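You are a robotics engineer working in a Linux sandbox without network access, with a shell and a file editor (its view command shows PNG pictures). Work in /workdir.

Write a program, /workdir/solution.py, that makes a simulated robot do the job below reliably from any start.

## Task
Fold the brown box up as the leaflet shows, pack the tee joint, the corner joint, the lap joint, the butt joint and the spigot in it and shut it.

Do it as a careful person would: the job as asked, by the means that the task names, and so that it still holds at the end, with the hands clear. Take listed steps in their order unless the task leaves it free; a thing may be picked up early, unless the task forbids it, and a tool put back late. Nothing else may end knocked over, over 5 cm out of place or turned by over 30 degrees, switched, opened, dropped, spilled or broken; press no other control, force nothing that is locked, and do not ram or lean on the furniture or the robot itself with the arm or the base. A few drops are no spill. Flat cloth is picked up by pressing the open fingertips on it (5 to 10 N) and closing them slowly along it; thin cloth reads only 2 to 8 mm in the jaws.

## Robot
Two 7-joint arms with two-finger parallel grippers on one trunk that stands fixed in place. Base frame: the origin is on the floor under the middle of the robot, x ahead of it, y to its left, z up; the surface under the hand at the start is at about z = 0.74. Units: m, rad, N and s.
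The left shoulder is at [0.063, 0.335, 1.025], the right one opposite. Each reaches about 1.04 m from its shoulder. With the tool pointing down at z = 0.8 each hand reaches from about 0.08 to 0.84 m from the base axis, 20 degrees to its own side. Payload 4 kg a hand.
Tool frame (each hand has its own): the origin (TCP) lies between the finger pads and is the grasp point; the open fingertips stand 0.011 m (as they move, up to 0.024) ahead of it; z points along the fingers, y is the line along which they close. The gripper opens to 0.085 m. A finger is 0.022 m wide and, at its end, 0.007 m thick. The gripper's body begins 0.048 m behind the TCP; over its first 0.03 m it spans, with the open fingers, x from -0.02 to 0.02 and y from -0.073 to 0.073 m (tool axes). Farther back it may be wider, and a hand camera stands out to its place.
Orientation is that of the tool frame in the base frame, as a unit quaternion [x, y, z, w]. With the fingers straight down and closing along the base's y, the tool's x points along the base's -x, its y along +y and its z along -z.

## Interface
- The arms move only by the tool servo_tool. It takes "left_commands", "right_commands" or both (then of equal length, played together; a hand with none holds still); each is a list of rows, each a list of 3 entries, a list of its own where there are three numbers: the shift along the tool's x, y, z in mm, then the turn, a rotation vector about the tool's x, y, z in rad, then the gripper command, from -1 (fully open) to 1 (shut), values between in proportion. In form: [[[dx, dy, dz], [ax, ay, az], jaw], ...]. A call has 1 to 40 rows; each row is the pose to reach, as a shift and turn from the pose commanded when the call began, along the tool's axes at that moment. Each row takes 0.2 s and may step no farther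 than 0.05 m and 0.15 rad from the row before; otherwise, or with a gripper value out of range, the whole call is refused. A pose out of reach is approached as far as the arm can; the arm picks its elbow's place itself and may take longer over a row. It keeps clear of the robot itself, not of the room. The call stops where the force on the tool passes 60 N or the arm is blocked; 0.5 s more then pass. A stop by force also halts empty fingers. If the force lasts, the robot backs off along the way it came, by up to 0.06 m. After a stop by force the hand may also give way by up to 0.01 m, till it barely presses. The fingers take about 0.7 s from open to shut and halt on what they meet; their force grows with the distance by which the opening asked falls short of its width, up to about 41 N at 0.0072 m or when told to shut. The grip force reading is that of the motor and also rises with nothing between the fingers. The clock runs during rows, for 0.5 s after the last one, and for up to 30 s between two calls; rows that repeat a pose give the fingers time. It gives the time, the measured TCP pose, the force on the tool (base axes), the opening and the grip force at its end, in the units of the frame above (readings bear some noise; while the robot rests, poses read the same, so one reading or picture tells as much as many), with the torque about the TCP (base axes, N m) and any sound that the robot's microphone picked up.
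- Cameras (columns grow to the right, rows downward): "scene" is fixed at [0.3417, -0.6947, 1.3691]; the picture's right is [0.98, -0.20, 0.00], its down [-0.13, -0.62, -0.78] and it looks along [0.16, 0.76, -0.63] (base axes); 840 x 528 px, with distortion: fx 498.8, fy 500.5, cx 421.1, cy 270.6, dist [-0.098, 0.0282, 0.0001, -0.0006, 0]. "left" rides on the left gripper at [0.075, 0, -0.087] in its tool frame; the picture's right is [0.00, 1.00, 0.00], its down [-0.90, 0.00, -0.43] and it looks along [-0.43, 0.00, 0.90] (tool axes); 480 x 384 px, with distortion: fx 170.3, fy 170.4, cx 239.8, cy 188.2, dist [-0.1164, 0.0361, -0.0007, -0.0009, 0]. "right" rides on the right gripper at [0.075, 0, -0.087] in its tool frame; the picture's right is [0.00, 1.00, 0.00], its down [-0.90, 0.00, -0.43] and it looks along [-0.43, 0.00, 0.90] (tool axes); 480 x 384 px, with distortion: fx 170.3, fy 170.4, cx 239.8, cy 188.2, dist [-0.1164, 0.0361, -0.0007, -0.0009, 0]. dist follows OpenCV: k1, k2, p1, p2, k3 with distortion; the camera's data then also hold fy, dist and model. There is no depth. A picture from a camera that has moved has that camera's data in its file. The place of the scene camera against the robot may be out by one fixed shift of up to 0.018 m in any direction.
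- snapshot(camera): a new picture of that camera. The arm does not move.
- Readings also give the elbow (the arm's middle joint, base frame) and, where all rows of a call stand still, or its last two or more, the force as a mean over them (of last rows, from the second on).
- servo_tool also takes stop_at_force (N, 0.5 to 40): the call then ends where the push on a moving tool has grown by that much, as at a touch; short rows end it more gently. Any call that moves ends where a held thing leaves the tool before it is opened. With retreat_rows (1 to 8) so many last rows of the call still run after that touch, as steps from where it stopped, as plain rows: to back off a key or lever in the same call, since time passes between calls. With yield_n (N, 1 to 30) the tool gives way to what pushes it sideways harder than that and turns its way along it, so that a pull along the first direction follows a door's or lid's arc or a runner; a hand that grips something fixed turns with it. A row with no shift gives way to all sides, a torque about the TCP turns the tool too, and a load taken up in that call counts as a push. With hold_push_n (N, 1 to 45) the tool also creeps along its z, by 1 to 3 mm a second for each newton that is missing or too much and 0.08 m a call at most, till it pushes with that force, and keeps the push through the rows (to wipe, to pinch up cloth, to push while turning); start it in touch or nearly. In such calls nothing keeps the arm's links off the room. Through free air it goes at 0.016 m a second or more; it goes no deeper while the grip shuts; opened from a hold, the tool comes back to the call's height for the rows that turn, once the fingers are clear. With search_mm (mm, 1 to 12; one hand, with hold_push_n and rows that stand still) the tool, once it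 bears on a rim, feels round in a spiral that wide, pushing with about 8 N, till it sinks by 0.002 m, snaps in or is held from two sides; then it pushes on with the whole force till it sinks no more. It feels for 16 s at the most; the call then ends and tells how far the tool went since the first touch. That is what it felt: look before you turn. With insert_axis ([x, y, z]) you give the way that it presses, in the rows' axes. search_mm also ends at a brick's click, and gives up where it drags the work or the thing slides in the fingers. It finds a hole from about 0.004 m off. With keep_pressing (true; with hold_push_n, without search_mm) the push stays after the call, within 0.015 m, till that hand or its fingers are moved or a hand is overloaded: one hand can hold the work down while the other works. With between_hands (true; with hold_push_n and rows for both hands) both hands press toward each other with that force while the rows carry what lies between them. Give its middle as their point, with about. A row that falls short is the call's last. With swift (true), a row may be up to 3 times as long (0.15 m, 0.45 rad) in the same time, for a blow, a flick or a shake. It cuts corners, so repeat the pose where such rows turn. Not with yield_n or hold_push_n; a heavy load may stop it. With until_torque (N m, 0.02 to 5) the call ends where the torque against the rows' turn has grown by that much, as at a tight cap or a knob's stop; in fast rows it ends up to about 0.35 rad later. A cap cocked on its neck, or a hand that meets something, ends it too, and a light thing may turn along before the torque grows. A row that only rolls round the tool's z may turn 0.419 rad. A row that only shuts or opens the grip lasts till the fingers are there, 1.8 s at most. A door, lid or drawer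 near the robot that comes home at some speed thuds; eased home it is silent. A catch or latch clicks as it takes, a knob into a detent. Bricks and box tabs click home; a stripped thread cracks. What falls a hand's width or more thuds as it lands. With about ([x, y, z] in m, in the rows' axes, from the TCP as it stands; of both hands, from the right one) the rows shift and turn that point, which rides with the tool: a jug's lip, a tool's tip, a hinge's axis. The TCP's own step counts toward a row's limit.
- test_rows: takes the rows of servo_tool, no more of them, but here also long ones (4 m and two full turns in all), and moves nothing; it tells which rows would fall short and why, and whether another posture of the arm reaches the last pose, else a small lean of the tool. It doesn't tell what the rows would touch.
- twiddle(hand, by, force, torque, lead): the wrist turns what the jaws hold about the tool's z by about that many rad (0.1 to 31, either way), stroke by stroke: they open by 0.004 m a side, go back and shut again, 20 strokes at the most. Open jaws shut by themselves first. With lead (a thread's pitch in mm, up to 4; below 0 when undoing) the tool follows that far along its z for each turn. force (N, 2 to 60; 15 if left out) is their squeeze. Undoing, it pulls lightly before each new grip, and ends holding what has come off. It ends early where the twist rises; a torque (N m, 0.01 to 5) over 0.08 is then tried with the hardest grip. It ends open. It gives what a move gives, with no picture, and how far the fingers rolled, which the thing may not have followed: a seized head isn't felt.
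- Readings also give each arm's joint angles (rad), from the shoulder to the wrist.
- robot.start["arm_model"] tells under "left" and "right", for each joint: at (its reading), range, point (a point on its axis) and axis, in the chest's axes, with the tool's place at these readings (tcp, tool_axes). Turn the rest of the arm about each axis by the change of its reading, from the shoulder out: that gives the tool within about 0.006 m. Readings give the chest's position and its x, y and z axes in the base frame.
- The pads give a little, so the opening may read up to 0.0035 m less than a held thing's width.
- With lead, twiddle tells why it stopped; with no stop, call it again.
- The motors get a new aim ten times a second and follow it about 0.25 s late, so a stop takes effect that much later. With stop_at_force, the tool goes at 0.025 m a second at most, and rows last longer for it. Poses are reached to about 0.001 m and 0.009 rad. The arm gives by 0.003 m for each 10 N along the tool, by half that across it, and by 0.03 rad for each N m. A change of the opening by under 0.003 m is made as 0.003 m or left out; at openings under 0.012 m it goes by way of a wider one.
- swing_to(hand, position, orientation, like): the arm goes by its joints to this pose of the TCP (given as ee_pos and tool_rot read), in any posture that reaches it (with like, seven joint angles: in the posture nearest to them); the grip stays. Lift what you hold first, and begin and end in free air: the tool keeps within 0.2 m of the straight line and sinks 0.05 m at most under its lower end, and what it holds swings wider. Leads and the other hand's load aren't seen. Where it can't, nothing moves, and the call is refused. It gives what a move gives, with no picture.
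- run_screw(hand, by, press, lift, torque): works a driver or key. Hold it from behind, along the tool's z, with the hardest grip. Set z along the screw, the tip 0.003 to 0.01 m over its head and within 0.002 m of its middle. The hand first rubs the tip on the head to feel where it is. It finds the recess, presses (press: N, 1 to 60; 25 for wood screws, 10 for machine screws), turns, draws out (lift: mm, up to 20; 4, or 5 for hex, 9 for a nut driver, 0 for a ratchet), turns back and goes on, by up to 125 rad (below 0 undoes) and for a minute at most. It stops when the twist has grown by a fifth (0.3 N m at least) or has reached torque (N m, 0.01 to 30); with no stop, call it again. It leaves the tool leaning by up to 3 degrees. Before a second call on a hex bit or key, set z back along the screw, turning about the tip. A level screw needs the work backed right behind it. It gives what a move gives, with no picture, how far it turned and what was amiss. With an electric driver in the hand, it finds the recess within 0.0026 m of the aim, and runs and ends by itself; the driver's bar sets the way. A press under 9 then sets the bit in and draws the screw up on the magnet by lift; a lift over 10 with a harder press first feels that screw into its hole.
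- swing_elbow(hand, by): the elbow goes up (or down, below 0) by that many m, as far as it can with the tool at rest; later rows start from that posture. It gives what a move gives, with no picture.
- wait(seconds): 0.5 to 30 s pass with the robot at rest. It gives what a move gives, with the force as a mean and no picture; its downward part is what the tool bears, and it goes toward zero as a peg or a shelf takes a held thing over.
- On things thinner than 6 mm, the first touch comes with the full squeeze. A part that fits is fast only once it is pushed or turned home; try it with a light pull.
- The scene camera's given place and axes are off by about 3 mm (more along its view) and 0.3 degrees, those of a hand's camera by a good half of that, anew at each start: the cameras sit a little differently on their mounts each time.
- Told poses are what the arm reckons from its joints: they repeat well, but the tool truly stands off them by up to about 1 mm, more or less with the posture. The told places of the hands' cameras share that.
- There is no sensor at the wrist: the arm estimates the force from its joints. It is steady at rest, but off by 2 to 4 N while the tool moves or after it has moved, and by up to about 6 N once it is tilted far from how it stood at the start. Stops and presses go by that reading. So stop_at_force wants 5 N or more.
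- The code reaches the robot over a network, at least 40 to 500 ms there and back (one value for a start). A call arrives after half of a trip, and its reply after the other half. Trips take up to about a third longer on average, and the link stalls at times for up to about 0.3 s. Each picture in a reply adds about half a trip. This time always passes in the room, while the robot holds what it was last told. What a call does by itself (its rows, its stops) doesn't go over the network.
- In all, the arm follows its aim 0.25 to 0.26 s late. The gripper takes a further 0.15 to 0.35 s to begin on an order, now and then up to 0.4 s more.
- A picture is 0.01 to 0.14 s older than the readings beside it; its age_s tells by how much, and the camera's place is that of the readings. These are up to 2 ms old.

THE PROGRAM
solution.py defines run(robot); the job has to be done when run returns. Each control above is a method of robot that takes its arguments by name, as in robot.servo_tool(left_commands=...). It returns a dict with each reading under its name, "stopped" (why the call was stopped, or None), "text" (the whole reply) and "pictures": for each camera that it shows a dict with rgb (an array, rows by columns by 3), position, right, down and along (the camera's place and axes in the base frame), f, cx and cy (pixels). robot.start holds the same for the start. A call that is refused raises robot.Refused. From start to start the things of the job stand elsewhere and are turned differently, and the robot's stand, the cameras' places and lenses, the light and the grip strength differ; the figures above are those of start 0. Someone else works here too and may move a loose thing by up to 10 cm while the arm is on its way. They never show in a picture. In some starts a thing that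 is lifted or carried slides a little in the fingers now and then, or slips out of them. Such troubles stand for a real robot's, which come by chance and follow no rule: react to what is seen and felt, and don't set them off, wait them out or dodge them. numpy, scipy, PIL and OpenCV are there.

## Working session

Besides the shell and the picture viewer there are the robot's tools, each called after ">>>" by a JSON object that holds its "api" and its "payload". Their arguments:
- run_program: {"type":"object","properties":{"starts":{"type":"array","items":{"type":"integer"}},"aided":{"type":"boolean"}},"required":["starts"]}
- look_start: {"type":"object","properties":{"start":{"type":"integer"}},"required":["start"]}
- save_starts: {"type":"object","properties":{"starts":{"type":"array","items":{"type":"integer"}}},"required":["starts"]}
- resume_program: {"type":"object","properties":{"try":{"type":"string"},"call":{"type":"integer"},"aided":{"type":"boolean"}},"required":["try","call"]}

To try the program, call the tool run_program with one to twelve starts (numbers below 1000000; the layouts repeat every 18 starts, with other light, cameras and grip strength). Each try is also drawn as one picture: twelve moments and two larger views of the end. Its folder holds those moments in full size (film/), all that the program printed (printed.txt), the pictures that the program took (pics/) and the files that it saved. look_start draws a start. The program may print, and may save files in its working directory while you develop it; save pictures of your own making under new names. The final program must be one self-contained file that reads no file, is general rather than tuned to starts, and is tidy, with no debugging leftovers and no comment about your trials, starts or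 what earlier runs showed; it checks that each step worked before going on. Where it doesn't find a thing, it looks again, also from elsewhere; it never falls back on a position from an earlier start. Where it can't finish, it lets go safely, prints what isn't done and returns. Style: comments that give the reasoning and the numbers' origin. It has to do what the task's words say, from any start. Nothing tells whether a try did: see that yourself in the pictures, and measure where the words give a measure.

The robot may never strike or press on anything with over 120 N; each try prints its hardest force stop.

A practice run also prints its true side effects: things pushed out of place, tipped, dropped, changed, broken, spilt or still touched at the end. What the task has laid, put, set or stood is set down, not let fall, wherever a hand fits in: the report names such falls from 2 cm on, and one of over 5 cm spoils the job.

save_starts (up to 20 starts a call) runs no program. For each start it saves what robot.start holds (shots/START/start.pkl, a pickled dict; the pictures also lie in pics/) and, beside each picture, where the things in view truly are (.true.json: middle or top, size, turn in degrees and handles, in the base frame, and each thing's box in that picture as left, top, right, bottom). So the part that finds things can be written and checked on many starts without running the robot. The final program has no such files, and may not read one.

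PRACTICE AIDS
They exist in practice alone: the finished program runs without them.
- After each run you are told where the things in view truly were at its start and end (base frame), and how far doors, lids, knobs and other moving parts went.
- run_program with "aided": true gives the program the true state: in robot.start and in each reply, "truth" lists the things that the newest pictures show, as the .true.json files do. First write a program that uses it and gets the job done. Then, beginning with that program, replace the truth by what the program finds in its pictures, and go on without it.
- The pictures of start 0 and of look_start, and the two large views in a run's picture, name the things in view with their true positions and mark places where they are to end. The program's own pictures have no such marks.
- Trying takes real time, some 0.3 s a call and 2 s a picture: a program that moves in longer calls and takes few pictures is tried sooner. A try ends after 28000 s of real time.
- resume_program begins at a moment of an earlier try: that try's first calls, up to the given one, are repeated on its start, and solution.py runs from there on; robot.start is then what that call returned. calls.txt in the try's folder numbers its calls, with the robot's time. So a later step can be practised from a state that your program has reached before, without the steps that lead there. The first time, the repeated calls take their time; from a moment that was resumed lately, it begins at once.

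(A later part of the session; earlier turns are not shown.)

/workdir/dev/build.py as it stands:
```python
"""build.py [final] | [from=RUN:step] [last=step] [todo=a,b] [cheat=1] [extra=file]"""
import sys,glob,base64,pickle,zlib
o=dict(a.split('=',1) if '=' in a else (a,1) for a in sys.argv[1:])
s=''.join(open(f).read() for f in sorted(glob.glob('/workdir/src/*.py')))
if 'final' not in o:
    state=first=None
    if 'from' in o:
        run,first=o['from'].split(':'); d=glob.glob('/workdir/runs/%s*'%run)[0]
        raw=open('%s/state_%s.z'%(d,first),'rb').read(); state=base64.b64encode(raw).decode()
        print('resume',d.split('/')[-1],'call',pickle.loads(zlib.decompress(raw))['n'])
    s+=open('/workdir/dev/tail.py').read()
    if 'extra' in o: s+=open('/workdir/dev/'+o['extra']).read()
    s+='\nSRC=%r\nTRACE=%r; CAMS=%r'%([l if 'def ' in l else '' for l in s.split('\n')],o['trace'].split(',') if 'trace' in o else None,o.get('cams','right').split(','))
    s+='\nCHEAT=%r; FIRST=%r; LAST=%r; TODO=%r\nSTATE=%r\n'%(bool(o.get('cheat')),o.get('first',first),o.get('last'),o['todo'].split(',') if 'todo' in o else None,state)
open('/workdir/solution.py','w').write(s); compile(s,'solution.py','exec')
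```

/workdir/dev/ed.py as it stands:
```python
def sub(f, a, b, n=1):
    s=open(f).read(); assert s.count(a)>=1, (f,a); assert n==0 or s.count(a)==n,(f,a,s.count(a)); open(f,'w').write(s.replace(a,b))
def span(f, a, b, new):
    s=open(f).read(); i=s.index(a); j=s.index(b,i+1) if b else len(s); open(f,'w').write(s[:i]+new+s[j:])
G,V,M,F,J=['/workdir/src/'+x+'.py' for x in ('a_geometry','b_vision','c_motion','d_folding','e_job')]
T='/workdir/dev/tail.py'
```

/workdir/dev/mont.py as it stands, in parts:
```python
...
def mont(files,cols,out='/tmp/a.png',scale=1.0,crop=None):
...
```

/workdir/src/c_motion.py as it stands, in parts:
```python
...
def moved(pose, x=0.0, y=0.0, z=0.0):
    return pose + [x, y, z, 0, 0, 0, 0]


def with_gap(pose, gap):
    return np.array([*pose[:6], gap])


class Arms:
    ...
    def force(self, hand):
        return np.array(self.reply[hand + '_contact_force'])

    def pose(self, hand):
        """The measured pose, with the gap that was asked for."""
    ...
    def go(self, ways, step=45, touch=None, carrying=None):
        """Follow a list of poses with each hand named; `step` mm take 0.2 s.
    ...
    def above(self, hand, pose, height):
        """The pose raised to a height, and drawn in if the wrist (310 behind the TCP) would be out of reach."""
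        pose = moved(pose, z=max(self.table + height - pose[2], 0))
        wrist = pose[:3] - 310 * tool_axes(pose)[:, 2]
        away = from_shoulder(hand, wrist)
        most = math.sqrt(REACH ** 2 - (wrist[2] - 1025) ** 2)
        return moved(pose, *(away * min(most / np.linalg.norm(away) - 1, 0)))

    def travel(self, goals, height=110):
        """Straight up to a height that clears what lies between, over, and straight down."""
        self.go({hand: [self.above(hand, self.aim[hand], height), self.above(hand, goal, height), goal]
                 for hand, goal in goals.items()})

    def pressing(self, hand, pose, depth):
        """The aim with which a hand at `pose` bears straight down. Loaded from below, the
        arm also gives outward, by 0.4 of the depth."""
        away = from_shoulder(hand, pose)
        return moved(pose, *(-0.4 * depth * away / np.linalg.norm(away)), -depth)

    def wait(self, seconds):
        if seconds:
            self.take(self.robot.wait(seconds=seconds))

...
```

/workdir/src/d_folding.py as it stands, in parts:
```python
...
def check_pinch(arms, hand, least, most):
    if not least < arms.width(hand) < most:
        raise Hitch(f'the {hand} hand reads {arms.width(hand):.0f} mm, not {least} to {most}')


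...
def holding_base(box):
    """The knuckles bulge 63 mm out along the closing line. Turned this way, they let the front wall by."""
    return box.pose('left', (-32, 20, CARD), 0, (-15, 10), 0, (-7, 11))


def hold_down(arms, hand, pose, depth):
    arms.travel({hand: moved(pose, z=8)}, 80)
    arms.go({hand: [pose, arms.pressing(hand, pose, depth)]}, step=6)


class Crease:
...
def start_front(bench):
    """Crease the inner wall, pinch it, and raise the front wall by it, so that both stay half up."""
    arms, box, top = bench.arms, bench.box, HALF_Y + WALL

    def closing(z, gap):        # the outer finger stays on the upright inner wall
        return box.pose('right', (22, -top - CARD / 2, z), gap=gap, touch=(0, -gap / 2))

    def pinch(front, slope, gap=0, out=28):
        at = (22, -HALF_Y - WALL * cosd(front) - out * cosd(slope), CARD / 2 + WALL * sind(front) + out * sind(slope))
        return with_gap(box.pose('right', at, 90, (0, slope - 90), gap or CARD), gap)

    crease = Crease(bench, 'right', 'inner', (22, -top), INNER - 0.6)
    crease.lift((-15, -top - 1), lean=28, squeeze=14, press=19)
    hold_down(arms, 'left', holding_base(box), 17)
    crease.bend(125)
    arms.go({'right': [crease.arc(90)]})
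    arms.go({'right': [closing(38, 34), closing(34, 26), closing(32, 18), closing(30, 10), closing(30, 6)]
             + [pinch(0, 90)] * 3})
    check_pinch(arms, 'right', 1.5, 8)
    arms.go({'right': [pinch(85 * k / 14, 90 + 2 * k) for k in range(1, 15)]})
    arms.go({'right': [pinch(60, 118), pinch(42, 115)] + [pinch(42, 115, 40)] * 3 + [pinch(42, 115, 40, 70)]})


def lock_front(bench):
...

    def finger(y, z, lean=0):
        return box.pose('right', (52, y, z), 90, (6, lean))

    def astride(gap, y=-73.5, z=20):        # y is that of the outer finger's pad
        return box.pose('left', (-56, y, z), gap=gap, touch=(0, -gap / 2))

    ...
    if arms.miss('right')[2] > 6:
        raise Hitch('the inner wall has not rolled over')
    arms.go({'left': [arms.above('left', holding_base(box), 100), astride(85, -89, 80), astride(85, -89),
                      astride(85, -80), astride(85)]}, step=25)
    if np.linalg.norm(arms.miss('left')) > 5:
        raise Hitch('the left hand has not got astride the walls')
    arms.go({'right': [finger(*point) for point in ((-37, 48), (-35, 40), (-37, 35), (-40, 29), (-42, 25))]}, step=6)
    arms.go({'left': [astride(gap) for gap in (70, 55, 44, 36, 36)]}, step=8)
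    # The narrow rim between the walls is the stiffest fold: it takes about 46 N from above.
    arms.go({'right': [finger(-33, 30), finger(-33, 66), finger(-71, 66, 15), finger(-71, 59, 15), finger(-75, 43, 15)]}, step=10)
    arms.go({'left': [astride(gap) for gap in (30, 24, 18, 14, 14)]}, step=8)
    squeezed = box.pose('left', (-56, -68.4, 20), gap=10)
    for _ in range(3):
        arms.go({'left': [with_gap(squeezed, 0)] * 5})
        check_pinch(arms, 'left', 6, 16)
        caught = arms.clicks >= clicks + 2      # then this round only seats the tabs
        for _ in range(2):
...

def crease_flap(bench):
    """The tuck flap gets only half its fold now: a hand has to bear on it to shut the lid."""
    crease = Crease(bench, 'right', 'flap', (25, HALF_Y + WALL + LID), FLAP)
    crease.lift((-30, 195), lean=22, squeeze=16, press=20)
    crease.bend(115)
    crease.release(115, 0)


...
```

```bash
cd /workdir; cp -r src /tmp/src_069; python3 - <<'E'
exec(open('/workdir/dev/ed.py').read())
sub(F,"""    def finger(y, z, lean=0):
        return box.pose('right', (52, y, z), 90, (6, lean))
""","""    def finger(y, z):
        return box.pose('right', (52, y, z), 90, (6, 0))
""")
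span(F,"    # The narrow rim between the walls is the stiffest","def crease_flap",'''    # The narrow rim between the walls is the stiffest fold: it takes about 50 N from above.
    arms.go({'right': [finger(-33, 30), finger(-33, 66), finger(-73, 66), finger(-73, 58), finger(-77, 42)]}, step=10)
    arms.go({'left': [astride(gap) for gap in (30, 24, 18, 14, 14)]}, step=8)
    squeezed = box.pose('left', (-56, -68.4, 22), gap=10)
    for _ in range(4):
        arms.go({'left': [with_gap(squeezed, 0)] * 5})
        check_pinch(arms, 'left', 6, 22)
        for _ in range(2):
            more = np.clip((48 - arms.force('right')[2]) / arms.STIFFNESS, -2, 10)
            arms.go({'right': [moved(arms.aim['right'], 0.2 * -more, 0, -more)] * 2}, step=3)
        arms.go({'left': [with_gap(arms.pressing('left', squeezed, 15), 0)] * 5}, step=5)
        arms.go({'left': [with_gap(arms.pressing('left', squeezed, 15), 6)] * 5})
        # The squeeze has brought the tabs over their slots, but its friction holds them up.
        arms.go({'left': [with_gap(squeezed, 6)] * 2 + [with_gap(squeezed, 15)] * 5})
        if arms.clicks >= clicks + 2:
            bench.folds.update(front=90, rim=90, inner=90)
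            break
    arms.go({'right': [arms.pose('right'), moved(arms.pose('right'), z=50)]}, step=15)
    arms.go({'left': [with_gap(squeezed, 30)] * 4})


''')
E
python3 dev/build.py from=067_start142:latch last=latch trace=lock_front
```

```text
resume 067_start142 call 126
```

>>> {"api": "resume_program", "payload": {"try": "067_start142", "call": 126, "aided": true}}

```text
start 142: the program ran to its end; ended at 445 s after 76 calls; force stops 0; side effects: none; picture: runs/070_start142/film.png
truly, at the start (base frame, m): brown box middle [0.579, -0.003, 0.741], turned 173.0 degrees; tee joint middle [0.548, 0.305, 0.75], turned -78.0 degrees; brown box inside top [0.579, -0.004, 0.743], turned 173.0 degrees; corner joint middle [0.282, 0.068, 0.75], turned -150.0 degrees; lap joint middle [0.403, 0.178, 0.748], turned 69.0 degrees; butt joint middle [0.583, -0.38, 0.747], turned -137.0 degrees; spigot middle [0.346, -0.392, 0.75], turned 131.0 degrees; brown box right front ear middle [0.466, 0.11, 0.741], turned to -0.0 degrees (shut 90.0, open 0.0); brown box lid middle [0.556, -0.187, 0.741], turned to 0.0 degrees (shut 90.0, open 0.0); brown box wall top middle [0.594, 0.12, 0.741], turned to -0.0 degrees (shut 90.0, open 0.0); brown box inner wall middle [0.597, 0.146, 0.741], turned to -0.0 degrees (shut 90.0, open 0.0); brown box right lid wing middle [0.441, -0.176, 0.741], turned to 0.0 degrees (shut 90.0, open 0.0); brown box front wall middle [0.59, 0.092, 0.741], turned to -0.0 degrees (shut 90.0, open 0.0); brown box lid flap middle [0.545, -0.273, 0.741], turned to 0.0 degrees (shut 90.0, open 0.0); brown box right side middle [0.454, 0.013, 0.741], turned to 0.0 degrees (shut 90.0, open 0.0); brown box back wall middle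 [0.567, -0.098, 0.741], turned to -0.0 degrees (shut 90.0, open 0.0)
truly, at the end (base frame, m): brown box middle [0.425, 0.009, 0.741], turned -91.0 degrees; tee joint middle [0.548, 0.305, 0.75], turned -78.0 degrees; brown box inside top [0.427, 0.009, 0.743], turned -91.0 degrees; corner joint middle [0.362, 0.31, 0.75], turned -150.0 degrees; lap joint middle [0.456, 0.333, 0.748], turned 69.0 degrees; butt joint middle [0.583, -0.38, 0.747], turned -137.0 degrees; spigot middle [0.346, -0.392, 0.75], turned 131.0 degrees; brown box left side middle [0.427, 0.11, 0.766], turned to 91.7 degrees (shut 90.0, open 0.0); brown box right side middle [0.424, -0.092, 0.766], turned to 91.7 degrees (shut 90.0, open 0.0); brown box left back ear middle [0.495, 0.081, 0.765], turned to 89.6 degrees (shut 90.0, open 0.0); brown box right back ear middle [0.491, -0.066, 0.765], turned to 92.4 degrees (shut 90.0, open 0.0); brown box right front ear middle [0.356, -0.062, 0.765], turned to 89.0 degrees (shut 90.0, open 0.0); brown box inner wall middle [0.348, 0.01, 0.789], turned to 79.8 degrees (shut 90.0, open 0.0); brown box wall top middle [0.324, 0.01, 0.783], turned to 40.2 degrees (shut 90.0, open 0.0); brown box front wall middle [0.339, 0.01, 0.761], turned to 51.8 degrees (shut 90.0, open 0.0); brown box back wall middle [0.521, 0.007, 0.742], turned to 0.2 degrees (shut 90.0, open 0.0)
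truly, parts that move: brown box right front ear turns from 90 (shut) to 0 (open) degrees: -0 at the start, -0 to 90.3 on the way, 89 at the end; brown box lid turns from 90 (shut) to 0 (open) degrees: 0 at the start, 0 to 0 on the way, 0 at the end; brown box wall top turns from 90 (shut) to 0 (open) degrees: -0 at the start, -0 to 71.9 on the way, 40.2 at the end; brown box inner wall turns from 90 (shut) to 0 (open) degrees: -0 at the start, -0 to 136.4 on the way, 79.8 at the end; brown box right lid wing turns from 90 (shut) to 0 (open) degrees: 0 at the start, 0 to 0 on the way, 0 at the end; brown box front wall turns from 90 (shut) to 0 (open) degrees: -0 at the start, -0 to 90.7 on the way, 51.8 at the end; brown box lid flap turns from 90 (shut) to 0 (open) degrees: 0 at the start, 0 to 0 on the way, 0 at the end; brown box right side turns from 90 (shut) to 0 (open) degrees: 0 at the start, 0 to 92 on the way, 91.7 at the end
Not done: locking the front wall has not worked
```

```bash
cd /workdir; cat runs/070_start142/log.txt | cut -c1-170 | sed -n 7,50p; ls runs/070_start142/pics | head -50 | tr '\n' ' '
```

```text
 141 lock_front:26 r m[-1  4 15] F[ 6 -1 34] w0.0 l m[ 0 -1  0] F[0 4 2] w36.5 [422   1  -2]  front=88 rim=8 inner=133
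 143 lock_front:27 r m[-1  5 14] F[ 5  1 31] w0.0 l m[0 1 0] F[-1  4  0] w19.2 [419   4  -1] tilt front=91 rim=25 inner=135 back=-2
 145 lock_front:30 r m[-1  5 13] F[ 5  2 29] w0.0 l m[-1 -2 -2] F[-1 -1 -5] w12.3 [418   4   0] tilt front=91 rim=47 inner=127
 147 lock_front:34 r m[-2  6 21] F[ 7 -1 44] w0.0 l m[-1 -2 -2] F[-1 -1 -6] w9.1 [419   4  -1]  front=91 rim=58 inner=122
 149 lock_front:34 r m[-2  6 22] F[ 9 -1 48] w0.0 l m[-1 -2 -2] F[-1  0 -6] w9.1 [419   4  -1]  front=91 rim=59 inner=120
 151 lock_front:35 r m[-3  6 22] F[ 8 -1 47] w0.0 l m[ 3  2 12] F[-1 -1 24] w9.1 [419   4  -1] tilt front=90 rim=67 inner=113
 153 lock_front:36 r m[-3  6 22] F[ 8 -2 47] w0.0 l m[ 3  2 12] F[1 2 0] w9.1 [419   4  -1]  front=90 rim=68 inner=112
 155 lock_front:38 r m[-3  6 21] F[ 7 -2 46] w0.0 l m[ 0  0 -1] F[1 2 0] w14.8 [419   5  -1]  front=90 rim=72 inner=100
 157 lock_front:30 r m[-3  7 22] F[ 8 -1 45] w0.0 l m[ 0 -2  0] F[ 0 -1  1] w9.7 [419   5  -1]  front=90 rim=70 inner=110
 159 lock_front:34 r m[-3  7 23] F[ 8  0 46] w0.0 l m[ 0 -2  0] F[ 0 -1  0] w9.7 [419   5  -1]  front=90 rim=70 inner=110
 161 lock_front:34 r m[-3  7 24] F[ 8  0 49] w0.0 l m[ 0 -2  0] F[ 0 -1  0] w9.7 [419   5  -1]  front=90 rim=70 inner=110
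 163 lock_front:35 r m[-3  7 24] F[ 8  0 48] w0.0 l m[ 4  2 15] F[-2 -1 31] w9.7 [419   5  -1]  front=90 rim=71 inner=109
 165 lock_front:36 r m[-3  7 24] F[ 8 -1 48] w0.0 l m[ 4  2 15] F[0 2 1] w9.1 [419   5  -1]  front=90 rim=71 inner=109
 167 lock_front:38 r m[-3  7 24] F[ 7 -1 48] w0.0 l m[0 0 0] F[1 0 0] w14.8 [419   5  -1]  front=90 rim=71 inner=107
 169 lock_front:30 r m[-4  7 24] F[ 7  0 48] w0.0 l m[ 0 -2  0] F[ 0 -1  0] w9.7 [419   5  -1]  front=90 rim=71 inner=109
 171 lock_front:34 r m[-4  7 23] F[ 7  0 48] w0.0 l m[ 0 -2  0] F[ 0 -1  0] w9.7 [419   5  -1]  front=90 rim=71 inner=109
 173 lock_front:34 r m[-4  7 23] F[ 7 -1 48] w0.0 l m[ 0 -2  0] F[ 0 -1  0] w9.7 [419   5  -1]  front=90 rim=71 inner=109
 175 lock_front:35 r m[-4  6 23] F[ 6 -1 48] w0.0 l m[ 4  2 15] F[ 1 -1 31] w9.7 [419   5  -1] tilt front=90 rim=71 inner=109
 177 lock_front:36 r m[-4  7 23] F[ 6 -1 48] w0.0 l m[ 4  2 15] F[ 0  3 -1] w9.1 [419   6  -1] tilt front=90 rim=71 inner=109
 179 lock_front:38 r m[-4  7 23] F[ 5 -1 48] w0.0 l m[ 0 -1 -1] F[0 1 0] w14.8 [419   6  -1]  front=90 rim=71 inner=107
 181 lock_front:30 r m[-4  7 23] F[ 5  0 47] w0.0 l m[ 0 -2  0] F[ 1 -1  1] w9.7 [419   6  -1]  front=90 rim=71 inner=109
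 183 lock_front:34 r m[-4  7 24] F[ 5  0 48] w0.0 l m[ 0 -2  0] F[ 1 -1  1] w9.7 [419   6  -1]  front=90 rim=71 inner=109
 185 lock_front:34 r m[-4  7 24] F[ 5  0 48] w0.0 l m[ 0 -2  0] F[ 1 -1  1] w9.7 [419   6  -1]  front=90 rim=71 inner=109
 187 lock_front:35 r m[-4  7 24] F[ 4  0 47] w0.0 l m[ 4  2 15] F[ 1 -1 31] w9.7 [419   6  -1]  front=90 rim=71 inner=109
 189 lock_front:36 r m[-4  7 24] F[ 5 -1 50] w0.0 l m[ 4  2 15] F[1 3 0] w9.1 [419   6  -1]  front=90 rim=71 inner=109
 191 lock_front:38 r m[-5  7 24] F[ 5 -1 50] w0.0 l m[ 0  0 -1] F[1 2 0] w14.8 [419   6  -1]  front=90 rim=71 inner=107
 193 lock_front:42 r m[0 0 0] F[-1 -1  2] w0.0 l m[0 0 0] F[0 2 0] w15.6 [418   6  -1]  front=89 rim=61 inner=108
 195 lock_front:43 r m[0 0 0] F[-1 -1  2] w0.0 l m[0 0 0] F[0 3 1] w30.4 [418   6  -1]  front=87 rim=52 inner=101
look 200 t=439 [425.9   9.2] -0.9 front=58 n 379 0 | err [0.9 0.2] 0.1  front=52 rim=40 inner=80 rs=92 rbe=92 rfe=89 ls=92 lbe=90 lfe=89
Not done: locking the front wall has not worked 
real 192
162_left.json 162_left.png 167_right.json 167_right.png 171_right.json 171_right.png 173_right.json 173_right.png 175_right.json 175_right.png 177_right.json 177_right.png 180_right.json 180_right.png 182_right.json 182_right.png 184_right.json 184_right.png 186_right.json 186_right.png 188_right.json 188_right.png 190_right.json 190_right.png 192_right.json 192_right.png 194_right.json 194_right.png 197_right.json 197_right.png 199_right.json 199_right.png 201_right.json 201_right.png 203_right.json 203_right.png 205_right.json 205_right.png 207_right.json 207_right.png 209_right.json 209_right.png 212_right.json 212_right.png 214_right.json 214_right.png 216_right.json 216_right.png 218_right.json 218_right.png 
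```

```bash
cd /workdir; ls runs/065_start133/pics | grep png | tr '\n' ' '; echo; ls runs/064_start133/pics | grep png | tr '\n' ' '; echo; ls runs/070_start142/pics | grep png | tr '\n' ' '; cat dev/mont.py
```

```text
180_left.png 185_right.png 189_right.png 191_right.png 193_right.png 195_right.png 197_right.png 199_right.png 202_right.png 204_right.png 206_right.png 208_right.png 210_right.png 212_right.png 214_right.png 216_right.png 218_right.png 221_right.png 223_right.png 225_right.png 227_right.png 229_right.png 232_right.png 233_left.png 
179_left.png 185_right.png 188_right.png 190_right.png 193_right.png 195_right.png 197_right.png 199_right.png 201_right.png 203_right.png 205_right.png 207_right.png 210_right.png 212_right.png 214_right.png 216_right.png 218_right.png 220_right.png 222_right.png 224_right.png 226_right.png 229_right.png 232_right.png 233_left.png 
162_left.png 167_right.png 171_right.png 173_right.png 175_right.png 177_right.png 180_right.png 182_right.png 184_right.png 186_right.png 188_right.png 190_right.png 192_right.png 194_right.png 197_right.png 199_right.png 201_right.png 203_right.png 205_right.png 207_right.png 209_right.png 212_right.png 214_right.png 216_right.png 218_right.png 220_right.png 222_right.png 224_right.png 226_right.png 228_right.png 231_right.png 233_right.png 235_right.png 237_right.png 240_right.png 241_left.png import sys,glob,numpy as np
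from PIL import Image, ImageDraw
def mont(files,cols,out='/tmp/a.png',scale=1.0,crop=None):
    ims=[]
    for f in files:
        im=Image.open(f).convert('RGB') if isinstance(f,str) else Image.fromarray(f)
        if crop: im=im.crop(crop)
        im=im.resize((int(im.width*scale),int(im.height*scale)),Image.LANCZOS)
        if isinstance(f,str): ImageDraw.Draw(im).text((3,3),f.split('/')[-1][:-4],fill=(255,255,0))
        ims.append(im)
    w=max(i.width for i in ims); h=max(i.height for i in ims)
    M=Image.new('RGB',(w*cols,h*((len(ims)+cols-1)//cols)))
    for k,i in enumerate(ims): M.paste(i,(k%cols*w,k//cols*h))
    M.save(out)
```

```bash
cd /workdir; python3 - <<'E'
import sys; sys.path.insert(0,'dev')
from mont import mont
fs=['runs/065_start133/pics/%d_right.png'%k for k in (197,202,212,221)]+['runs/070_start142/pics/%d_right.png'%k for k in (180,184,199,201)]
mont(fs,4,scale=2.6,crop=(170,150,310,300))
E
```

```text
(no output)
```

View /tmp/a.png

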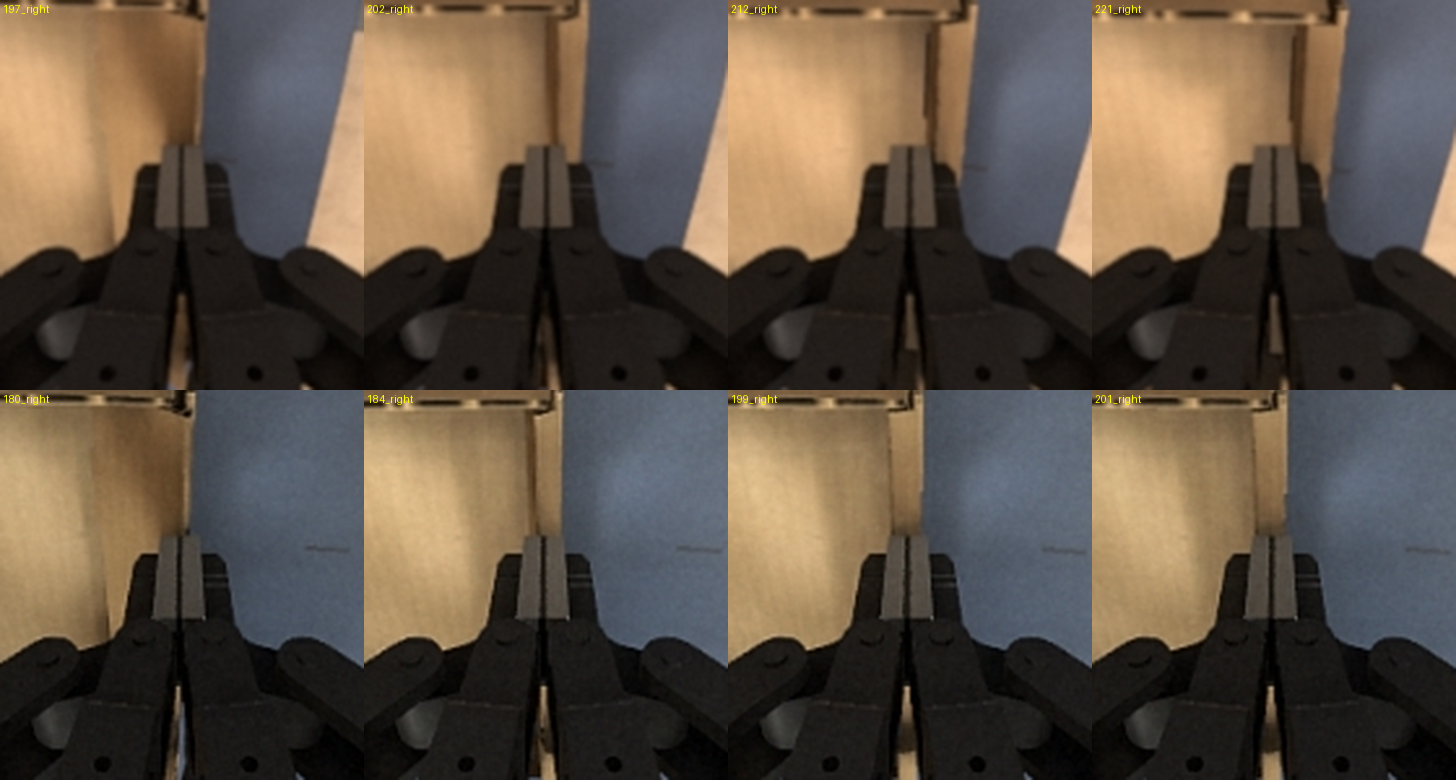

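```bash
cd /workdir; python3 - <<'E'
exec(open('/workdir/dev/ed.py').read())
span(F,"    # The narrow rim between the walls is the stiffest","def crease_flap",'''    arms.go({'right': [finger(-33, 30), finger(-33, 53), finger(-50, 53)]}, step=10)
    arms.go({'left': [astride(gap) for gap in (30, 24)] + [with_gap(astride(19), 0)] * 5}, step=8)
    check_pinch(arms, 'left', 6, 26)
    # The narrow rim between the walls is the stiffest fold; with the tabs' catch it takes over 50 N.
    # All of that must go into the inner wall, so the fingertip lies against its face and the
    # finger's shoulder, 5 mm farther up, bears on its top.
    arms.go({'right': [finger(-64, 53), finger(-69, 34)]}, step=5)
    squeezed = astride(10, z=22)
    for _ in range(4):
        arms.go({'left': [with_gap(squeezed, 0)] * 5})
        for _ in range(2):
            more = np.clip((48 - arms.force('right')[2]) / arms.STIFFNESS, -2, 10)
            arms.go({'right': [moved(arms.aim['right'], 0.2 * -more, 0, -more)] * 2}, step=3)
        arms.go({'left': [with_gap(arms.pressing('left', squeezed, 15), 0)] * 8}, step=5)
        # The squeeze has brought the tabs over their slots, but its friction holds them up.
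        if arms.clicks < clicks + 2:
            arms.go({'left': [with_gap(squeezed, 0)] + [with_gap(squeezed, 6)] * 7 + [with_gap(squeezed, 15)] * 5})
        if arms.clicks >= clicks + 2:
            bench.folds.update(front=90, rim=90, inner=90)
            break
    arms.go({'left': [with_gap(squeezed, arms.aim['left'][6])]})
    arms.go({'right': [arms.pose('right'), moved(arms.pose('right'), z=50)]}, step=15)
    arms.go({'left': [with_gap(squeezed, 30)] * 4})


''')
E
python3 dev/build.py from=067_start142:latch last=latch trace=lock_front
```

```text
resume 067_start142 call 126
```

>>> {"api": "resume_program", "payload": {"try": "067_start142", "call": 126, "aided": true}}

```text
start 142: the program ran to its end; ended at 421 s after 58 calls; force stops 0; side effects: none; picture: runs/071_start142/film.png
truly, at the start (base frame, m): brown box middle [0.579, -0.003, 0.741], turned 173.0 degrees; tee joint middle [0.548, 0.305, 0.75], turned -78.0 degrees; brown box inside top [0.579, -0.004, 0.743], turned 173.0 degrees; corner joint middle [0.282, 0.068, 0.75], turned -150.0 degrees; lap joint middle [0.403, 0.178, 0.748], turned 69.0 degrees; butt joint middle [0.583, -0.38, 0.747], turned -137.0 degrees; spigot middle [0.346, -0.392, 0.75], turned 131.0 degrees; brown box right front ear middle [0.466, 0.11, 0.741], turned to -0.0 degrees (shut 90.0, open 0.0); brown box lid middle [0.556, -0.187, 0.741], turned to 0.0 degrees (shut 90.0, open 0.0); brown box wall top middle [0.594, 0.12, 0.741], turned to -0.0 degrees (shut 90.0, open 0.0); brown box inner wall middle [0.597, 0.146, 0.741], turned to -0.0 degrees (shut 90.0, open 0.0); brown box right lid wing middle [0.441, -0.176, 0.741], turned to 0.0 degrees (shut 90.0, open 0.0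); brown box front wall middle [0.59, 0.092, 0.741], turned to -0.0 degrees (shut 90.0, open 0.0); brown box lid flap middle [0.545, -0.273, 0.741], turned to 0.0 degrees (shut 90.0, open 0.0); brown box right side middle [0.454, 0.013, 0.741], turned to 0.0 degrees (shut 90.0, open 0.0); brown box back wall middle [0.567, -0.098, 0.741], turned to -0.0 degrees (shut 90.0, open 0.0)
truly, at the end (base frame, m): brown box middle [0.421, 0.005, 0.742], turned -90.0 degrees; tee joint middle [0.548, 0.305, 0.75], turned -78.0 degrees; brown box inside top [0.423, 0.005, 0.743], turned -90.0 degrees; corner joint middle [0.362, 0.31, 0.75], turned -150.0 degrees; lap joint middle [0.456, 0.333, 0.748], turned 69.0 degrees; butt joint middle [0.583, -0.38, 0.747], turned -137.0 degrees; spigot middle [0.346, -0.392, 0.75], turned 131.0 degrees; brown box left side middle [0.422, 0.106, 0.766], turned to 91.5 degrees (shut 90.0, open 0.0); brown box right side middle [0.421, -0.096, 0.766], turned to 91.5 degrees (shut 90.0, open 0.0); brown box left back ear middle [0.49, 0.079, 0.765], turned to 89.9 degrees (shut 90.0, open 0.0); brown box right back ear middle [0.488, -0.069, 0.765], turned to 92.7 degrees (shut 90.0, open 0.0); brown box wall top middle [0.353, 0.005, 0.789], turned to 93.0 degrees (shut 90.0, open 0.0); brown box inner wall middle [0.357, 0.005, 0.766], turned to 86.1 degrees (shut 90.0, open 0.0); brown box front wall middle [0.35, 0.005, 0.766], turned to 89.4 degrees (shut 90.0, open 0.0); brown box back wall middle [0.517, 0.005, 0.742], turned to -0.0 degrees (shut 90.0, open 0.0); brown box left lid wing middle [0.611, 0.12, 0.742], turned to 0.1 degrees (shut 90.0, open 0.0)
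truly, parts that move: brown box right front ear turns from 90 (shut) to 0 (open) degrees: -0 at the start, -0 to 90.3 on the way, 89.6 at the end; brown box lid turns from 90 (shut) to 0 (open) degrees: 0 at the start, 0 to 0 on the way, 0 at the end; brown box wall top turns from 90 (shut) to 0 (open) degrees: -0 at the start, -0 to 94.9 on the way, 93 at the end; brown box inner wall turns from 90 (shut) to 0 (open) degrees: -0 at the start, -0 to 135.1 on the way, 86.1 at the end; brown box right lid wing turns from 90 (shut) to 0 (open) degrees: 0 at the start, 0 to 0 on the way, 0 at the end; brown box front wall turns from 90 (shut) to 0 (open) degrees: -0 at the start, -0 to 90.7 on the way, 89.4 at the end; brown box lid flap turns from 90 (shut) to 0 (open) degrees: 0 at the start, 0 to 0 on the way, 0 at the end; brown box right side turns from 90 (shut) to 0 (open) degrees: 0 at the start, 0 to 92 on the way, 91.5 at the end
```

```bash
cd /workdir; cat runs/071_start142/log.txt | cut -c1-170 | sed -n 6,50p
```

```text
 139 lock_front:24 r m[-1  2  2] F[1 1 4] w0.0 l m[ 0  0 -1] F[0 4 1] w36.5 [423   1  -2]  front=89 rim=8 inner=134
 141 lock_front:25 r m[0 0 1] F[0 0 2] w0.0 l m[0 0 0] F[0 4 3] w36.5 [422   1  -2]  front=88 rim=8 inner=134
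 143 lock_front:26 r m[0 1 0] F[0 1 2] w0.0 l m[ 0 -1 -1] F[1 2 0] w17.7 [421   3   0]  front=91 rim=28 inner=134
 145 lock_front:31 r m[-1  9 15] F[ 6  7 30] w0.0 l m[ 0 -3 -1] F[ 2 -4  1] w11.2 [421   2  -1] tilt front=91 rim=52 inner=125
 147 lock_front:34 r m[-2  8 15] F[ 5  7 30] w0.0 l m[ 0 -1 -3] F[ 2 -1 -7] w9.1 [420   3  -1] tilt front=91 rim=58 inner=122
 149 lock_front:37 r m[-2 10 24] F[ 8  6 48] w0.0 l m[-1 -1 -3] F[ 1 -1 -8] w9.1 [420   3  -1] tilt front=90 rim=59 inner=120
 151 lock_front:37 r m[-2 10 23] F[ 8  6 47] w0.0 l m[-1 -1 -3] F[ 1 -2 -6] w9.1 [420   3  -1] tilt front=90 rim=60 inner=120
 153 lock_front:38 r m[-2  9 23] F[ 7  6 46] w0.0 l m[ 3  3 12] F[-1 -2 22] w9.1 [419   3  -1] tilt front=90 rim=66 inner=114
 155 lock_front:41 r m[-3  8 22] F[ 6  4 44] w0.0 l m[0 0 0] F[0 0 0] w14.8 [419   4  -1] tilt front=90 rim=70 inner=108
 157 lock_front:34 r m[-3 10 22] F[ 6  6 43] w0.0 l m[ 0 -2  0] F[ 1 -2  1] w9.7 [419   4  -1]  front=90 rim=70 inner=110
 159 lock_front:37 r m[-3 10 24] F[ 7  5 48] w0.0 l m[ 0 -2  0] F[ 0 -2  2] w9.7 [419   4  -1]  front=90 rim=70 inner=110
 161 lock_front:37 r m[-3 10 25] F[ 7  5 48] w0.0 l m[ 0 -2  0] F[-1 -2 -1] w9.7 [419   4  -1]  front=90 rim=70 inner=110
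 163 lock_front:38 r m[-3  9 25] F[ 7  5 47] w0.0 l m[ 4  2 15] F[-1 -2 31] w9.7 [419   4  -1] tilt front=90 rim=72 inner=109
 165 lock_front:41 r m[-3  9 24] F[ 5  3 48] w0.0 l m[0 0 0] F[1 0 1] w14.8 [418   4  -1] tilt front=90 rim=73 inner=106
  HEARD 167 click, click
 167 lock_front:34 r m[-3 10 24] F[ 4  3 45] w0.0 l m[ 0 -2  0] F[-1 -1  0] w9.7 [418   4  -1] tilt front=90 rim=82 inner=99
 169 lock_front:37 r m[-3 10 25] F[ 5  3 48] w0.0 l m[ 0 -2  0] F[ 0 -1  0] w9.7 [418   4  -1] tilt front=90 rim=82 inner=99
 171 lock_front:37 r m[-4 10 25] F[ 5  3 48] w0.0 l m[ 0 -2  0] F[-1 -1  0] w9.7 [418   4  -1] tilt front=90 rim=82 inner=99
 173 lock_front:38 r m[-4 10 23] F[ 3  5 44] w0.0 l m[ 4  2 13] F[ 1 -2 29] w9.7 [418   4  -1] tilt front=90 rim=95 inner=86
 175 lock_front:45 r m[-4 10 23] F[ 3  5 45] w0.0 l m[ 0 -2 -2] F[-4 -3  0] w9.7 [418   4  -1]  front=90 rim=95 inner=86
 177 lock_front:46 r m[ 0 -1  0] F[-2  1  2] w0.0 l m[0 0 0] F[ 2 -1 -1] w9.7 [422   5   0]  front=90 rim=95 inner=86
 179 lock_front:47 r m[0 0 1] F[-2  1  2] w0.0 l m[0 0 0] F[ 1 -1 -1] w30.4 [421   5   0]  front=89 rim=93 inner=86
look 184 t=419 [421.4   5.5] -0.1 front=89 n 376 0 | err [0.4 0.5] -0.1  front=89 rim=93 inner=86 rs=92 rbe=93 rfe=90 ls=92 lbe=90 lfe=90
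real 125
```

```bash
cd /workdir; python3 - <<'E'
exec(open('/workdir/dev/ed.py').read())
span(F,"    squeezed = astride(10, z=22)","def crease_flap",'''    for _ in range(4):
        arms.go({'left': [with_gap(astride(10), 0)] * 5})
        for _ in range(2):
            more = np.clip((48 - arms.force('right')[2]) / arms.STIFFNESS, -2, 10)
            arms.go({'right': [moved(arms.aim['right'], 0.15 * -more, 0, -more)] * 2}, step=3)
        # The squeeze has brought the tabs over their slots, but its friction holds them up.
        # As it opens, the hand draws back, so that the inner finger alone keeps them there.
        arms.go({'left': [with_gap(astride(10, -80), 0)] + [with_gap(astride(10, -80), 15)] * 5 + [astride(15, -83, 12)] * 3}, step=3)
        if arms.clicks >= clicks + 2:
            bench.folds.update(front=90, rim=90, inner=90)
            break
    arms.go({'left': [astride(15, -76)]})
    arms.go({'right': [arms.pose('right'), moved(arms.pose('right'), z=50)]}, step=15)
    arms.go({'left': [astride(30, -83)] * 4})


''')
E
python3 dev/build.py from=067_start142:latch last=latch trace=lock_front
```

```text
resume 067_start142 call 126
```

>>> {"api": "resume_program", "payload": {"try": "067_start142", "call": 126, "aided": true}}

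```text
start 142: the program ran to its end; ended at 411 s after 54 calls; force stops 0; side effects: none; picture: runs/072_start142/film.png
truly, at the start (base frame, m): brown box middle [0.579, -0.003, 0.741], turned 173.0 degrees; tee joint middle [0.548, 0.305, 0.75], turned -78.0 degrees; brown box inside top [0.579, -0.004, 0.743], turned 173.0 degrees; corner joint middle [0.282, 0.068, 0.75], turned -150.0 degrees; lap joint middle [0.403, 0.178, 0.748], turned 69.0 degrees; butt joint middle [0.583, -0.38, 0.747], turned -137.0 degrees; spigot middle [0.346, -0.392, 0.75], turned 131.0 degrees; brown box right front ear middle [0.466, 0.11, 0.741], turned to -0.0 degrees (shut 90.0, open 0.0); brown box lid middle [0.556, -0.187, 0.741], turned to 0.0 degrees (shut 90.0, open 0.0); brown box wall top middle [0.594, 0.12, 0.741], turned to -0.0 degrees (shut 90.0, open 0.0); brown box inner wall middle [0.597, 0.146, 0.741], turned to -0.0 degrees (shut 90.0, open 0.0); brown box right lid wing middle [0.441, -0.176, 0.741], turned to 0.0 degrees (shut 90.0, open 0.0); brown box front wall middle [0.59, 0.092, 0.741], turned to -0.0 degrees (shut 90.0, open 0.0); brown box lid flap middle [0.545, -0.273, 0.741], turned to 0.0 degrees (shut 90.0, open 0.0); brown box right side middle [0.454, 0.013, 0.741], turned to 0.0 degrees (shut 90.0, open 0.0); brown box back wall middle [0.567, -0.098, 0.741], turned to -0.0 degrees (shut 90.0, open 0.0)
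truly, at the end (base frame, m): brown box middle [0.417, 0.003, 0.742], turned -92.0 degrees; tee joint middle [0.548, 0.305, 0.75], turned -78.0 degrees; brown box inside top [0.419, 0.003, 0.743], turned -92.0 degrees; corner joint middle [0.362, 0.31, 0.75], turned -150.0 degrees; lap joint middle [0.456, 0.333, 0.748], turned 69.0 degrees; butt joint middle [0.583, -0.38, 0.747], turned -137.0 degrees; spigot middle [0.346, -0.392, 0.75], turned 131.0 degrees; brown box left side middle [0.42, 0.104, 0.766], turned to 91.5 degrees (shut 90.0, open 0.0); brown box right side middle [0.414, -0.098, 0.766], turned to 91.5 degrees (shut 90.0, open 0.0); brown box right back ear middle [0.482, -0.073, 0.765], turned to 92.6 degrees (shut 90.0, open 0.0); brown box left back ear middle [0.488, 0.075, 0.765], turned to 89.7 degrees (shut 90.0, open 0.0); brown box wall top middle [0.349, 0.005, 0.789], turned to 93.1 degrees (shut 90.0, open 0.0); brown box inner wall middle [0.353, 0.005, 0.766], turned to 86.1 degrees (shut 90.0, open 0.0); brown box front wall middle [0.346, 0.005, 0.766], turned to 89.4 degrees (shut 90.0, open 0.0); brown box back wall middle [0.513, 0.0, 0.742], turned to -0.1 degrees (shut 90.0, open 0.0); brown box right lid wing middle [0.603, -0.118, 0.742], turned to 0.1 degrees (shut 90.0, open 0.0)
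truly, parts that move: brown box right front ear turns from 90 (shut) to 0 (open) degrees: -0 at the start, -0 to 90.3 on the way, 89.6 at the end; brown box lid turns from 90 (shut) to 0 (open) degrees: 0 at the start, 0 to 0 on the way, 0 at the end; brown box wall top turns from 90 (shut) to 0 (open) degrees: -0 at the start, -0 to 95.1 on the way, 93.1 at the end; brown box inner wall turns from 90 (shut) to 0 (open) degrees: -0 at the start, -0 to 132.6 on the way, 86.1 at the end; brown box right lid wing turns from 90 (shut) to 0 (open) degrees: 0 at the start, 0 to 0.1 on the way, 0.1 at the end; brown box front wall turns from 90 (shut) to 0 (open) degrees: -0 at the start, -0 to 90.8 on the way, 89.4 at the end; brown box lid flap turns from 90 (shut) to 0 (open) degrees: 0 at the start, 0 to 0 on the way, 0 at the end; brown box right side turns from 90 (shut) to 0 (open) degrees: 0 at the start, 0 to 92 on the way, 91.5 at the end
```

```bash
cd /workdir; cat runs/072_start142/log.txt | cut -c1-170 | sed -n 8,50p
```

```text
 143 lock_front:26 r m[-1  1  0] F[0 0 1] w0.0 l m[ 0  0 -1] F[0 3 1] w13.1 [424   4   0] tilt front=91 rim=47 inner=128
 145 lock_front:31 r m[-3  8 16] F[ 4  6 29] w0.0 l m[-2 -4 -4] F[ 0 -3  0] w9.7 [420   3  -1] tilt front=91 rim=58 inner=122
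 147 lock_front:33 r m[-2  7 16] F[ 5  5 31] w0.0 l m[-2 -2 -4] F[ 0 -1 -2] w9.1 [418   4   0] tilt front=91 rim=58 inner=121
 149 lock_front:36 r m[-3  8 24] F[ 6  3 47] w0.0 l m[-2 -3 -5] F[-1  0 -4] w9.1 [418   4   0]  front=90 rim=60 inner=120
 151 lock_front:36 r m[-3  8 24] F[ 7  4 48] w0.0 l m[-2 -3 -6] F[-1  0 -4] w9.1 [418   5   0]  front=90 rim=60 inner=119
 153 lock_front:39 r m[-4  7 23] F[ 5  1 48] w0.0 l m[ 0 -1  0] F[1 2 2] w15.2 [416   6   1] tilt front=90 rim=70 inner=109
 155 lock_front:33 r m[-4  8 23] F[ 3  2 47] w0.0 l m[ 0 -5 -2] F[ 1 -5  0] w9.1 [417   5   0]  front=90 rim=70 inner=110
 157 lock_front:36 r m[-4  8 23] F[ 3  2 47] w0.0 l m[ 0 -4 -2] F[ 0 -3 -1] w9.1 [417   5   0]  front=90 rim=70 inner=110
 159 lock_front:36 r m[-4  8 24] F[ 4  2 48] w0.0 l m[-1 -3 -2] F[ 2 -4  0] w9.1 [418   5   0]  front=90 rim=70 inner=110
 161 lock_front:39 r m[-4  7 23] F[ 3  2 48] w0.0 l m[0 0 0] F[1 4 3] w15.6 [417   6   0]  front=90 rim=72 inner=106
  HEARD 163 click, click
 163 lock_front:33 r m[-4  9 22] F[ 2  3 44] w0.0 l m[ 0 -4 -1] F[ 2 -3  0] w9.7 [417   6   0]  front=90 rim=83 inner=98
 165 lock_front:36 r m[-4  9 24] F[ 3  4 48] w0.0 l m[ 0 -4 -1] F[ 1 -3  2] w9.7 [417   6   0]  front=90 rim=85 inner=96
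 167 lock_front:36 r m[-4  9 24] F[ 3  4 48] w0.0 l m[ 0 -4 -1] F[ 1 -3  1] w9.7 [417   6   0]  front=90 rim=86 inner=94
 169 lock_front:39 r m[-4  8 23] F[ 3  2 48] w0.0 l m[ 0 -1  0] F[-1  2  3] w15.6 [417   6   0] tilt front=90 rim=95 inner=85
 171 lock_front:43 r m[-5  8 23] F[ 2  3 48] w0.0 l m[ 0 -2  0] F[ 0  0 -1] w15.6 [417   6   0] tilt front=90 rim=95 inner=85
 173 lock_front:44 r m[0 0 1] F[0 0 1] w0.0 l m[0 0 0] F[ 0  0 -1] w15.2 [417   3  -2]  front=89 rim=93 inner=86
 175 lock_front:45 r m[-1  0  0] F[ 0 -1  1] w0.0 l m[ 0 -1 -1] F[ 0 -1 -1] w30.4 [417   3  -2]  front=89 rim=93 inner=86
look 180 t=410 [417.4   3.7] -1.6 front=89 n 362 0 | err [0.4 0.7] 0.4  front=89 rim=93 inner=86 rs=92 rbe=93 rfe=90 ls=92 lbe=90 lfe=90
real 142
```

```bash
cd /workdir; python3 - <<'E'
exec(open('/workdir/dev/ed.py').read())
span(F,"    for _ in range(4):\n        arms.go({'left': [with_gap(astride(10), 0)] * 5})","def crease_flap",'''    squeezed = astride(10, z=22)
    for _ in range(8):
        # The squeeze holds the tabs over their slots, but its friction takes much of the push.
        # So it is eased in each round, and the rim's crease gets time to relax.
        press_on()
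        arms.go({'left': [with_gap(squeezed, 0)] * 5 + [with_gap(arms.pressing('left', squeezed, 16), 0)] * 4}, step=5)
        arms.go({'left': [with_gap(squeezed, 0)] + [with_gap(squeezed, 15)] * 5})
        if arms.clicks >= clicks + 2:
            bench.folds.update(front=90, rim=90, inner=90)
            break
        press_on()
        arms.wait(3)
    arms.go({'right': [arms.pose('right'), moved(arms.pose('right'), z=50)]}, step=15)
    arms.go({'left': [with_gap(squeezed, 30)] * 4})


''')
sub(F,"""    hold_down(arms, 'left', holding_base(box), 17)
    arms.travel({'right': finger(-165, 5)}, 130)""","""    def press_on():     # at 60 N the robot stops; the loaded arm gives outward, off the wall
        more = np.clip((53 - np.linalg.norm(arms.force('right'))) / arms.STIFFNESS, -2, 10)
        arms.go({'right': [moved(arms.aim['right'], *box.axes @ [0, -0.2 * more, -more])] * 2}, step=3)

    hold_down(arms, 'left', holding_base(box), 17)
    arms.travel({'right': finger(-165, 5)}, 130)""")
E
python3 dev/build.py from=067_start142:latch last=latch trace=lock_front
```

```text
resume 067_start142 call 126
```

>>> {"api": "resume_program", "payload": {"try": "067_start142", "call": 126, "aided": true}}

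```text
start 142: the program ran to its end; ended at 401 s after 40 calls; force stops 0; side effects: none; picture: runs/073_start142/film.png
truly, at the start (base frame, m): brown box middle [0.579, -0.003, 0.741], turned 173.0 degrees; tee joint middle [0.548, 0.305, 0.75], turned -78.0 degrees; brown box inside top [0.579, -0.004, 0.743], turned 173.0 degrees; corner joint middle [0.282, 0.068, 0.75], turned -150.0 degrees; lap joint middle [0.403, 0.178, 0.748], turned 69.0 degrees; butt joint middle [0.583, -0.38, 0.747], turned -137.0 degrees; spigot middle [0.346, -0.392, 0.75], turned 131.0 degrees; brown box right front ear middle [0.466, 0.11, 0.741], turned to -0.0 degrees (shut 90.0, open 0.0); brown box lid middle [0.556, -0.187, 0.741], turned to 0.0 degrees (shut 90.0, open 0.0); brown box wall top middle [0.594, 0.12, 0.741], turned to -0.0 degrees (shut 90.0, open 0.0); brown box inner wall middle [0.597, 0.146, 0.741], turned to -0.0 degrees (shut 90.0, open 0.0); brown box right lid wing middle [0.441, -0.176, 0.741], turned to 0.0 degrees (shut 90.0, open 0.0); brown box front wall middle [0.59, 0.092, 0.741], turned to -0.0 degrees (shut 90.0, open 0.0); brown box lid flap middle [0.545, -0.273, 0.741], turned to 0.0 degrees (shut 90.0, open 0.0); brown box right side middle [0.454, 0.013, 0.741], turned to 0.0 degrees (shut 90.0, open 0.0); brown box back wall middle [0.567, -0.098, 0.741], turned to -0.0 degrees (shut 90.0, open 0.0)
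truly, at the end (base frame, m): brown box middle [0.418, 0.004, 0.742], turned -91.0 degrees; tee joint middle [0.548, 0.305, 0.75], turned -78.0 degrees; brown box inside top [0.42, 0.004, 0.743], turned -91.0 degrees; corner joint middle [0.362, 0.31, 0.75], turned -150.0 degrees; lap joint middle [0.456, 0.333, 0.748], turned 69.0 degrees; butt joint middle [0.583, -0.38, 0.747], turned -137.0 degrees; spigot middle [0.346, -0.392, 0.75], turned 131.0 degrees; brown box left side middle [0.42, 0.105, 0.766], turned to 91.6 degrees (shut 90.0, open 0.0); brown box right side middle [0.415, -0.097, 0.766], turned to 91.6 degrees (shut 90.0, open 0.0); brown box right back ear middle [0.483, -0.071, 0.765], turned to 92.8 degrees (shut 90.0, open 0.0); brown box left back ear middle [0.488, 0.076, 0.765], turned to 89.9 degrees (shut 90.0, open 0.0); brown box wall top middle [0.349, 0.006, 0.789], turned to 93.4 degrees (shut 90.0, open 0.0); brown box inner wall middle [0.353, 0.006, 0.766], turned to 85.8 degrees (shut 90.0, open 0.0); brown box front wall middle [0.346, 0.006, 0.766], turned to 89.4 degrees (shut 90.0, open 0.0); brown box back wall middle [0.514, 0.002, 0.742], turned to -0.1 degrees (shut 90.0, open 0.0); brown box right lid wing middle [0.604, -0.115, 0.742], turned to 0.1 degrees (shut 90.0, open 0.0)
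truly, parts that move: brown box right front ear turns from 90 (shut) to 0 (open) degrees: -0 at the start, -0 to 90.3 on the way, 89.6 at the end; brown box lid turns from 90 (shut) to 0 (open) degrees: 0 at the start, 0 to 0 on the way, 0 at the end; brown box wall top turns from 90 (shut) to 0 (open) degrees: -0 at the start, -0 to 95.1 on the way, 93.4 at the end; brown box inner wall turns from 90 (shut) to 0 (open) degrees: -0 at the start, -0 to 133.8 on the way, 85.8 at the end; brown box right lid wing turns from 90 (shut) to 0 (open) degrees: 0 at the start, 0 to 0.1 on the way, 0.1 at the end; brown box front wall turns from 90 (shut) to 0 (open) degrees: -0 at the start, -0 to 90.7 on the way, 89.4 at the end; brown box lid flap turns from 90 (shut) to 0 (open) degrees: 0 at the start, 0 to 0 on the way, 0 at the end; brown box right side turns from 90 (shut) to 0 (open) degrees: 0 at the start, 0 to 92 on the way, 91.6 at the end
```

```bash
cd /workdir; cat runs/073_start142/log.txt | cut -c1-170 | sed -n 8,50p; python3 dev/build.py from=063_start133:latch last=latch trace=lock_front
```

```text
 143 lock_front:30 r m[0 1 0] F[0 0 1] w0.0 l m[ 0 -1 -1] F[0 2 1] w15.6 [422   4   0]  front=91 rim=36 inner=132
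 145 lock_front:35 r m[-2  9 15] F[ 6 10 29] w0.0 l m[-1 -4 -1] F[-1 -3 -1] w9.7 [421   2  -1] tilt front=91 rim=56 inner=123
 148 lock_front:41 r m[-2 10 25] F[ 9  8 50] w0.0 l m[ 3  4 12] F[ 1  5 22] w9.1 [420   3  -1] tilt front=90 rim=68 inner=112
 150 lock_front:42 r m[-3  8 24] F[ 8  6 48] w0.0 l m[ 0  0 -1] F[ 0  1 -1] w15.2 [419   4  -1] tilt front=90 rim=70 inner=108
 155 lock_front:41 r m[-4 10 26] F[ 6  5 52] w0.0 l m[ 4  3 15] F[ 1 -1 32] w9.7 [419   5  -1] tilt front=90 rim=72 inner=108
  HEARD 157 click, click
 157 lock_front:42 r m[-4  9 24] F[ 4  4 48] w0.0 l m[0 0 0] F[ 0 -1  0] w15.6 [419   5  -1] tilt front=90 rim=95 inner=85
 159 lock_front:48 r m[-1  0  0] F[1 0 0] w0.0 l m[ 0  0 -1] F[ 1 -1 -1] w15.2 [418   4  -1]  front=89 rim=93 inner=86
 161 lock_front:49 r m[-1  0  0] F[1 0 0] w0.0 l m[ 0  0 -1] F[ 1 -1 -1] w30.4 [418   4  -1]  front=89 rim=93 inner=86
look 166 t=399 [417.8   4.6] -1.3 front=89 n 369 0 | err [-0.2  0.6] -0.3  front=89 rim=93 inner=86 rs=92 rbe=93 rfe=90 ls=92 lbe=90 lfe=90
real 108
resume 063_start133 call 146
```

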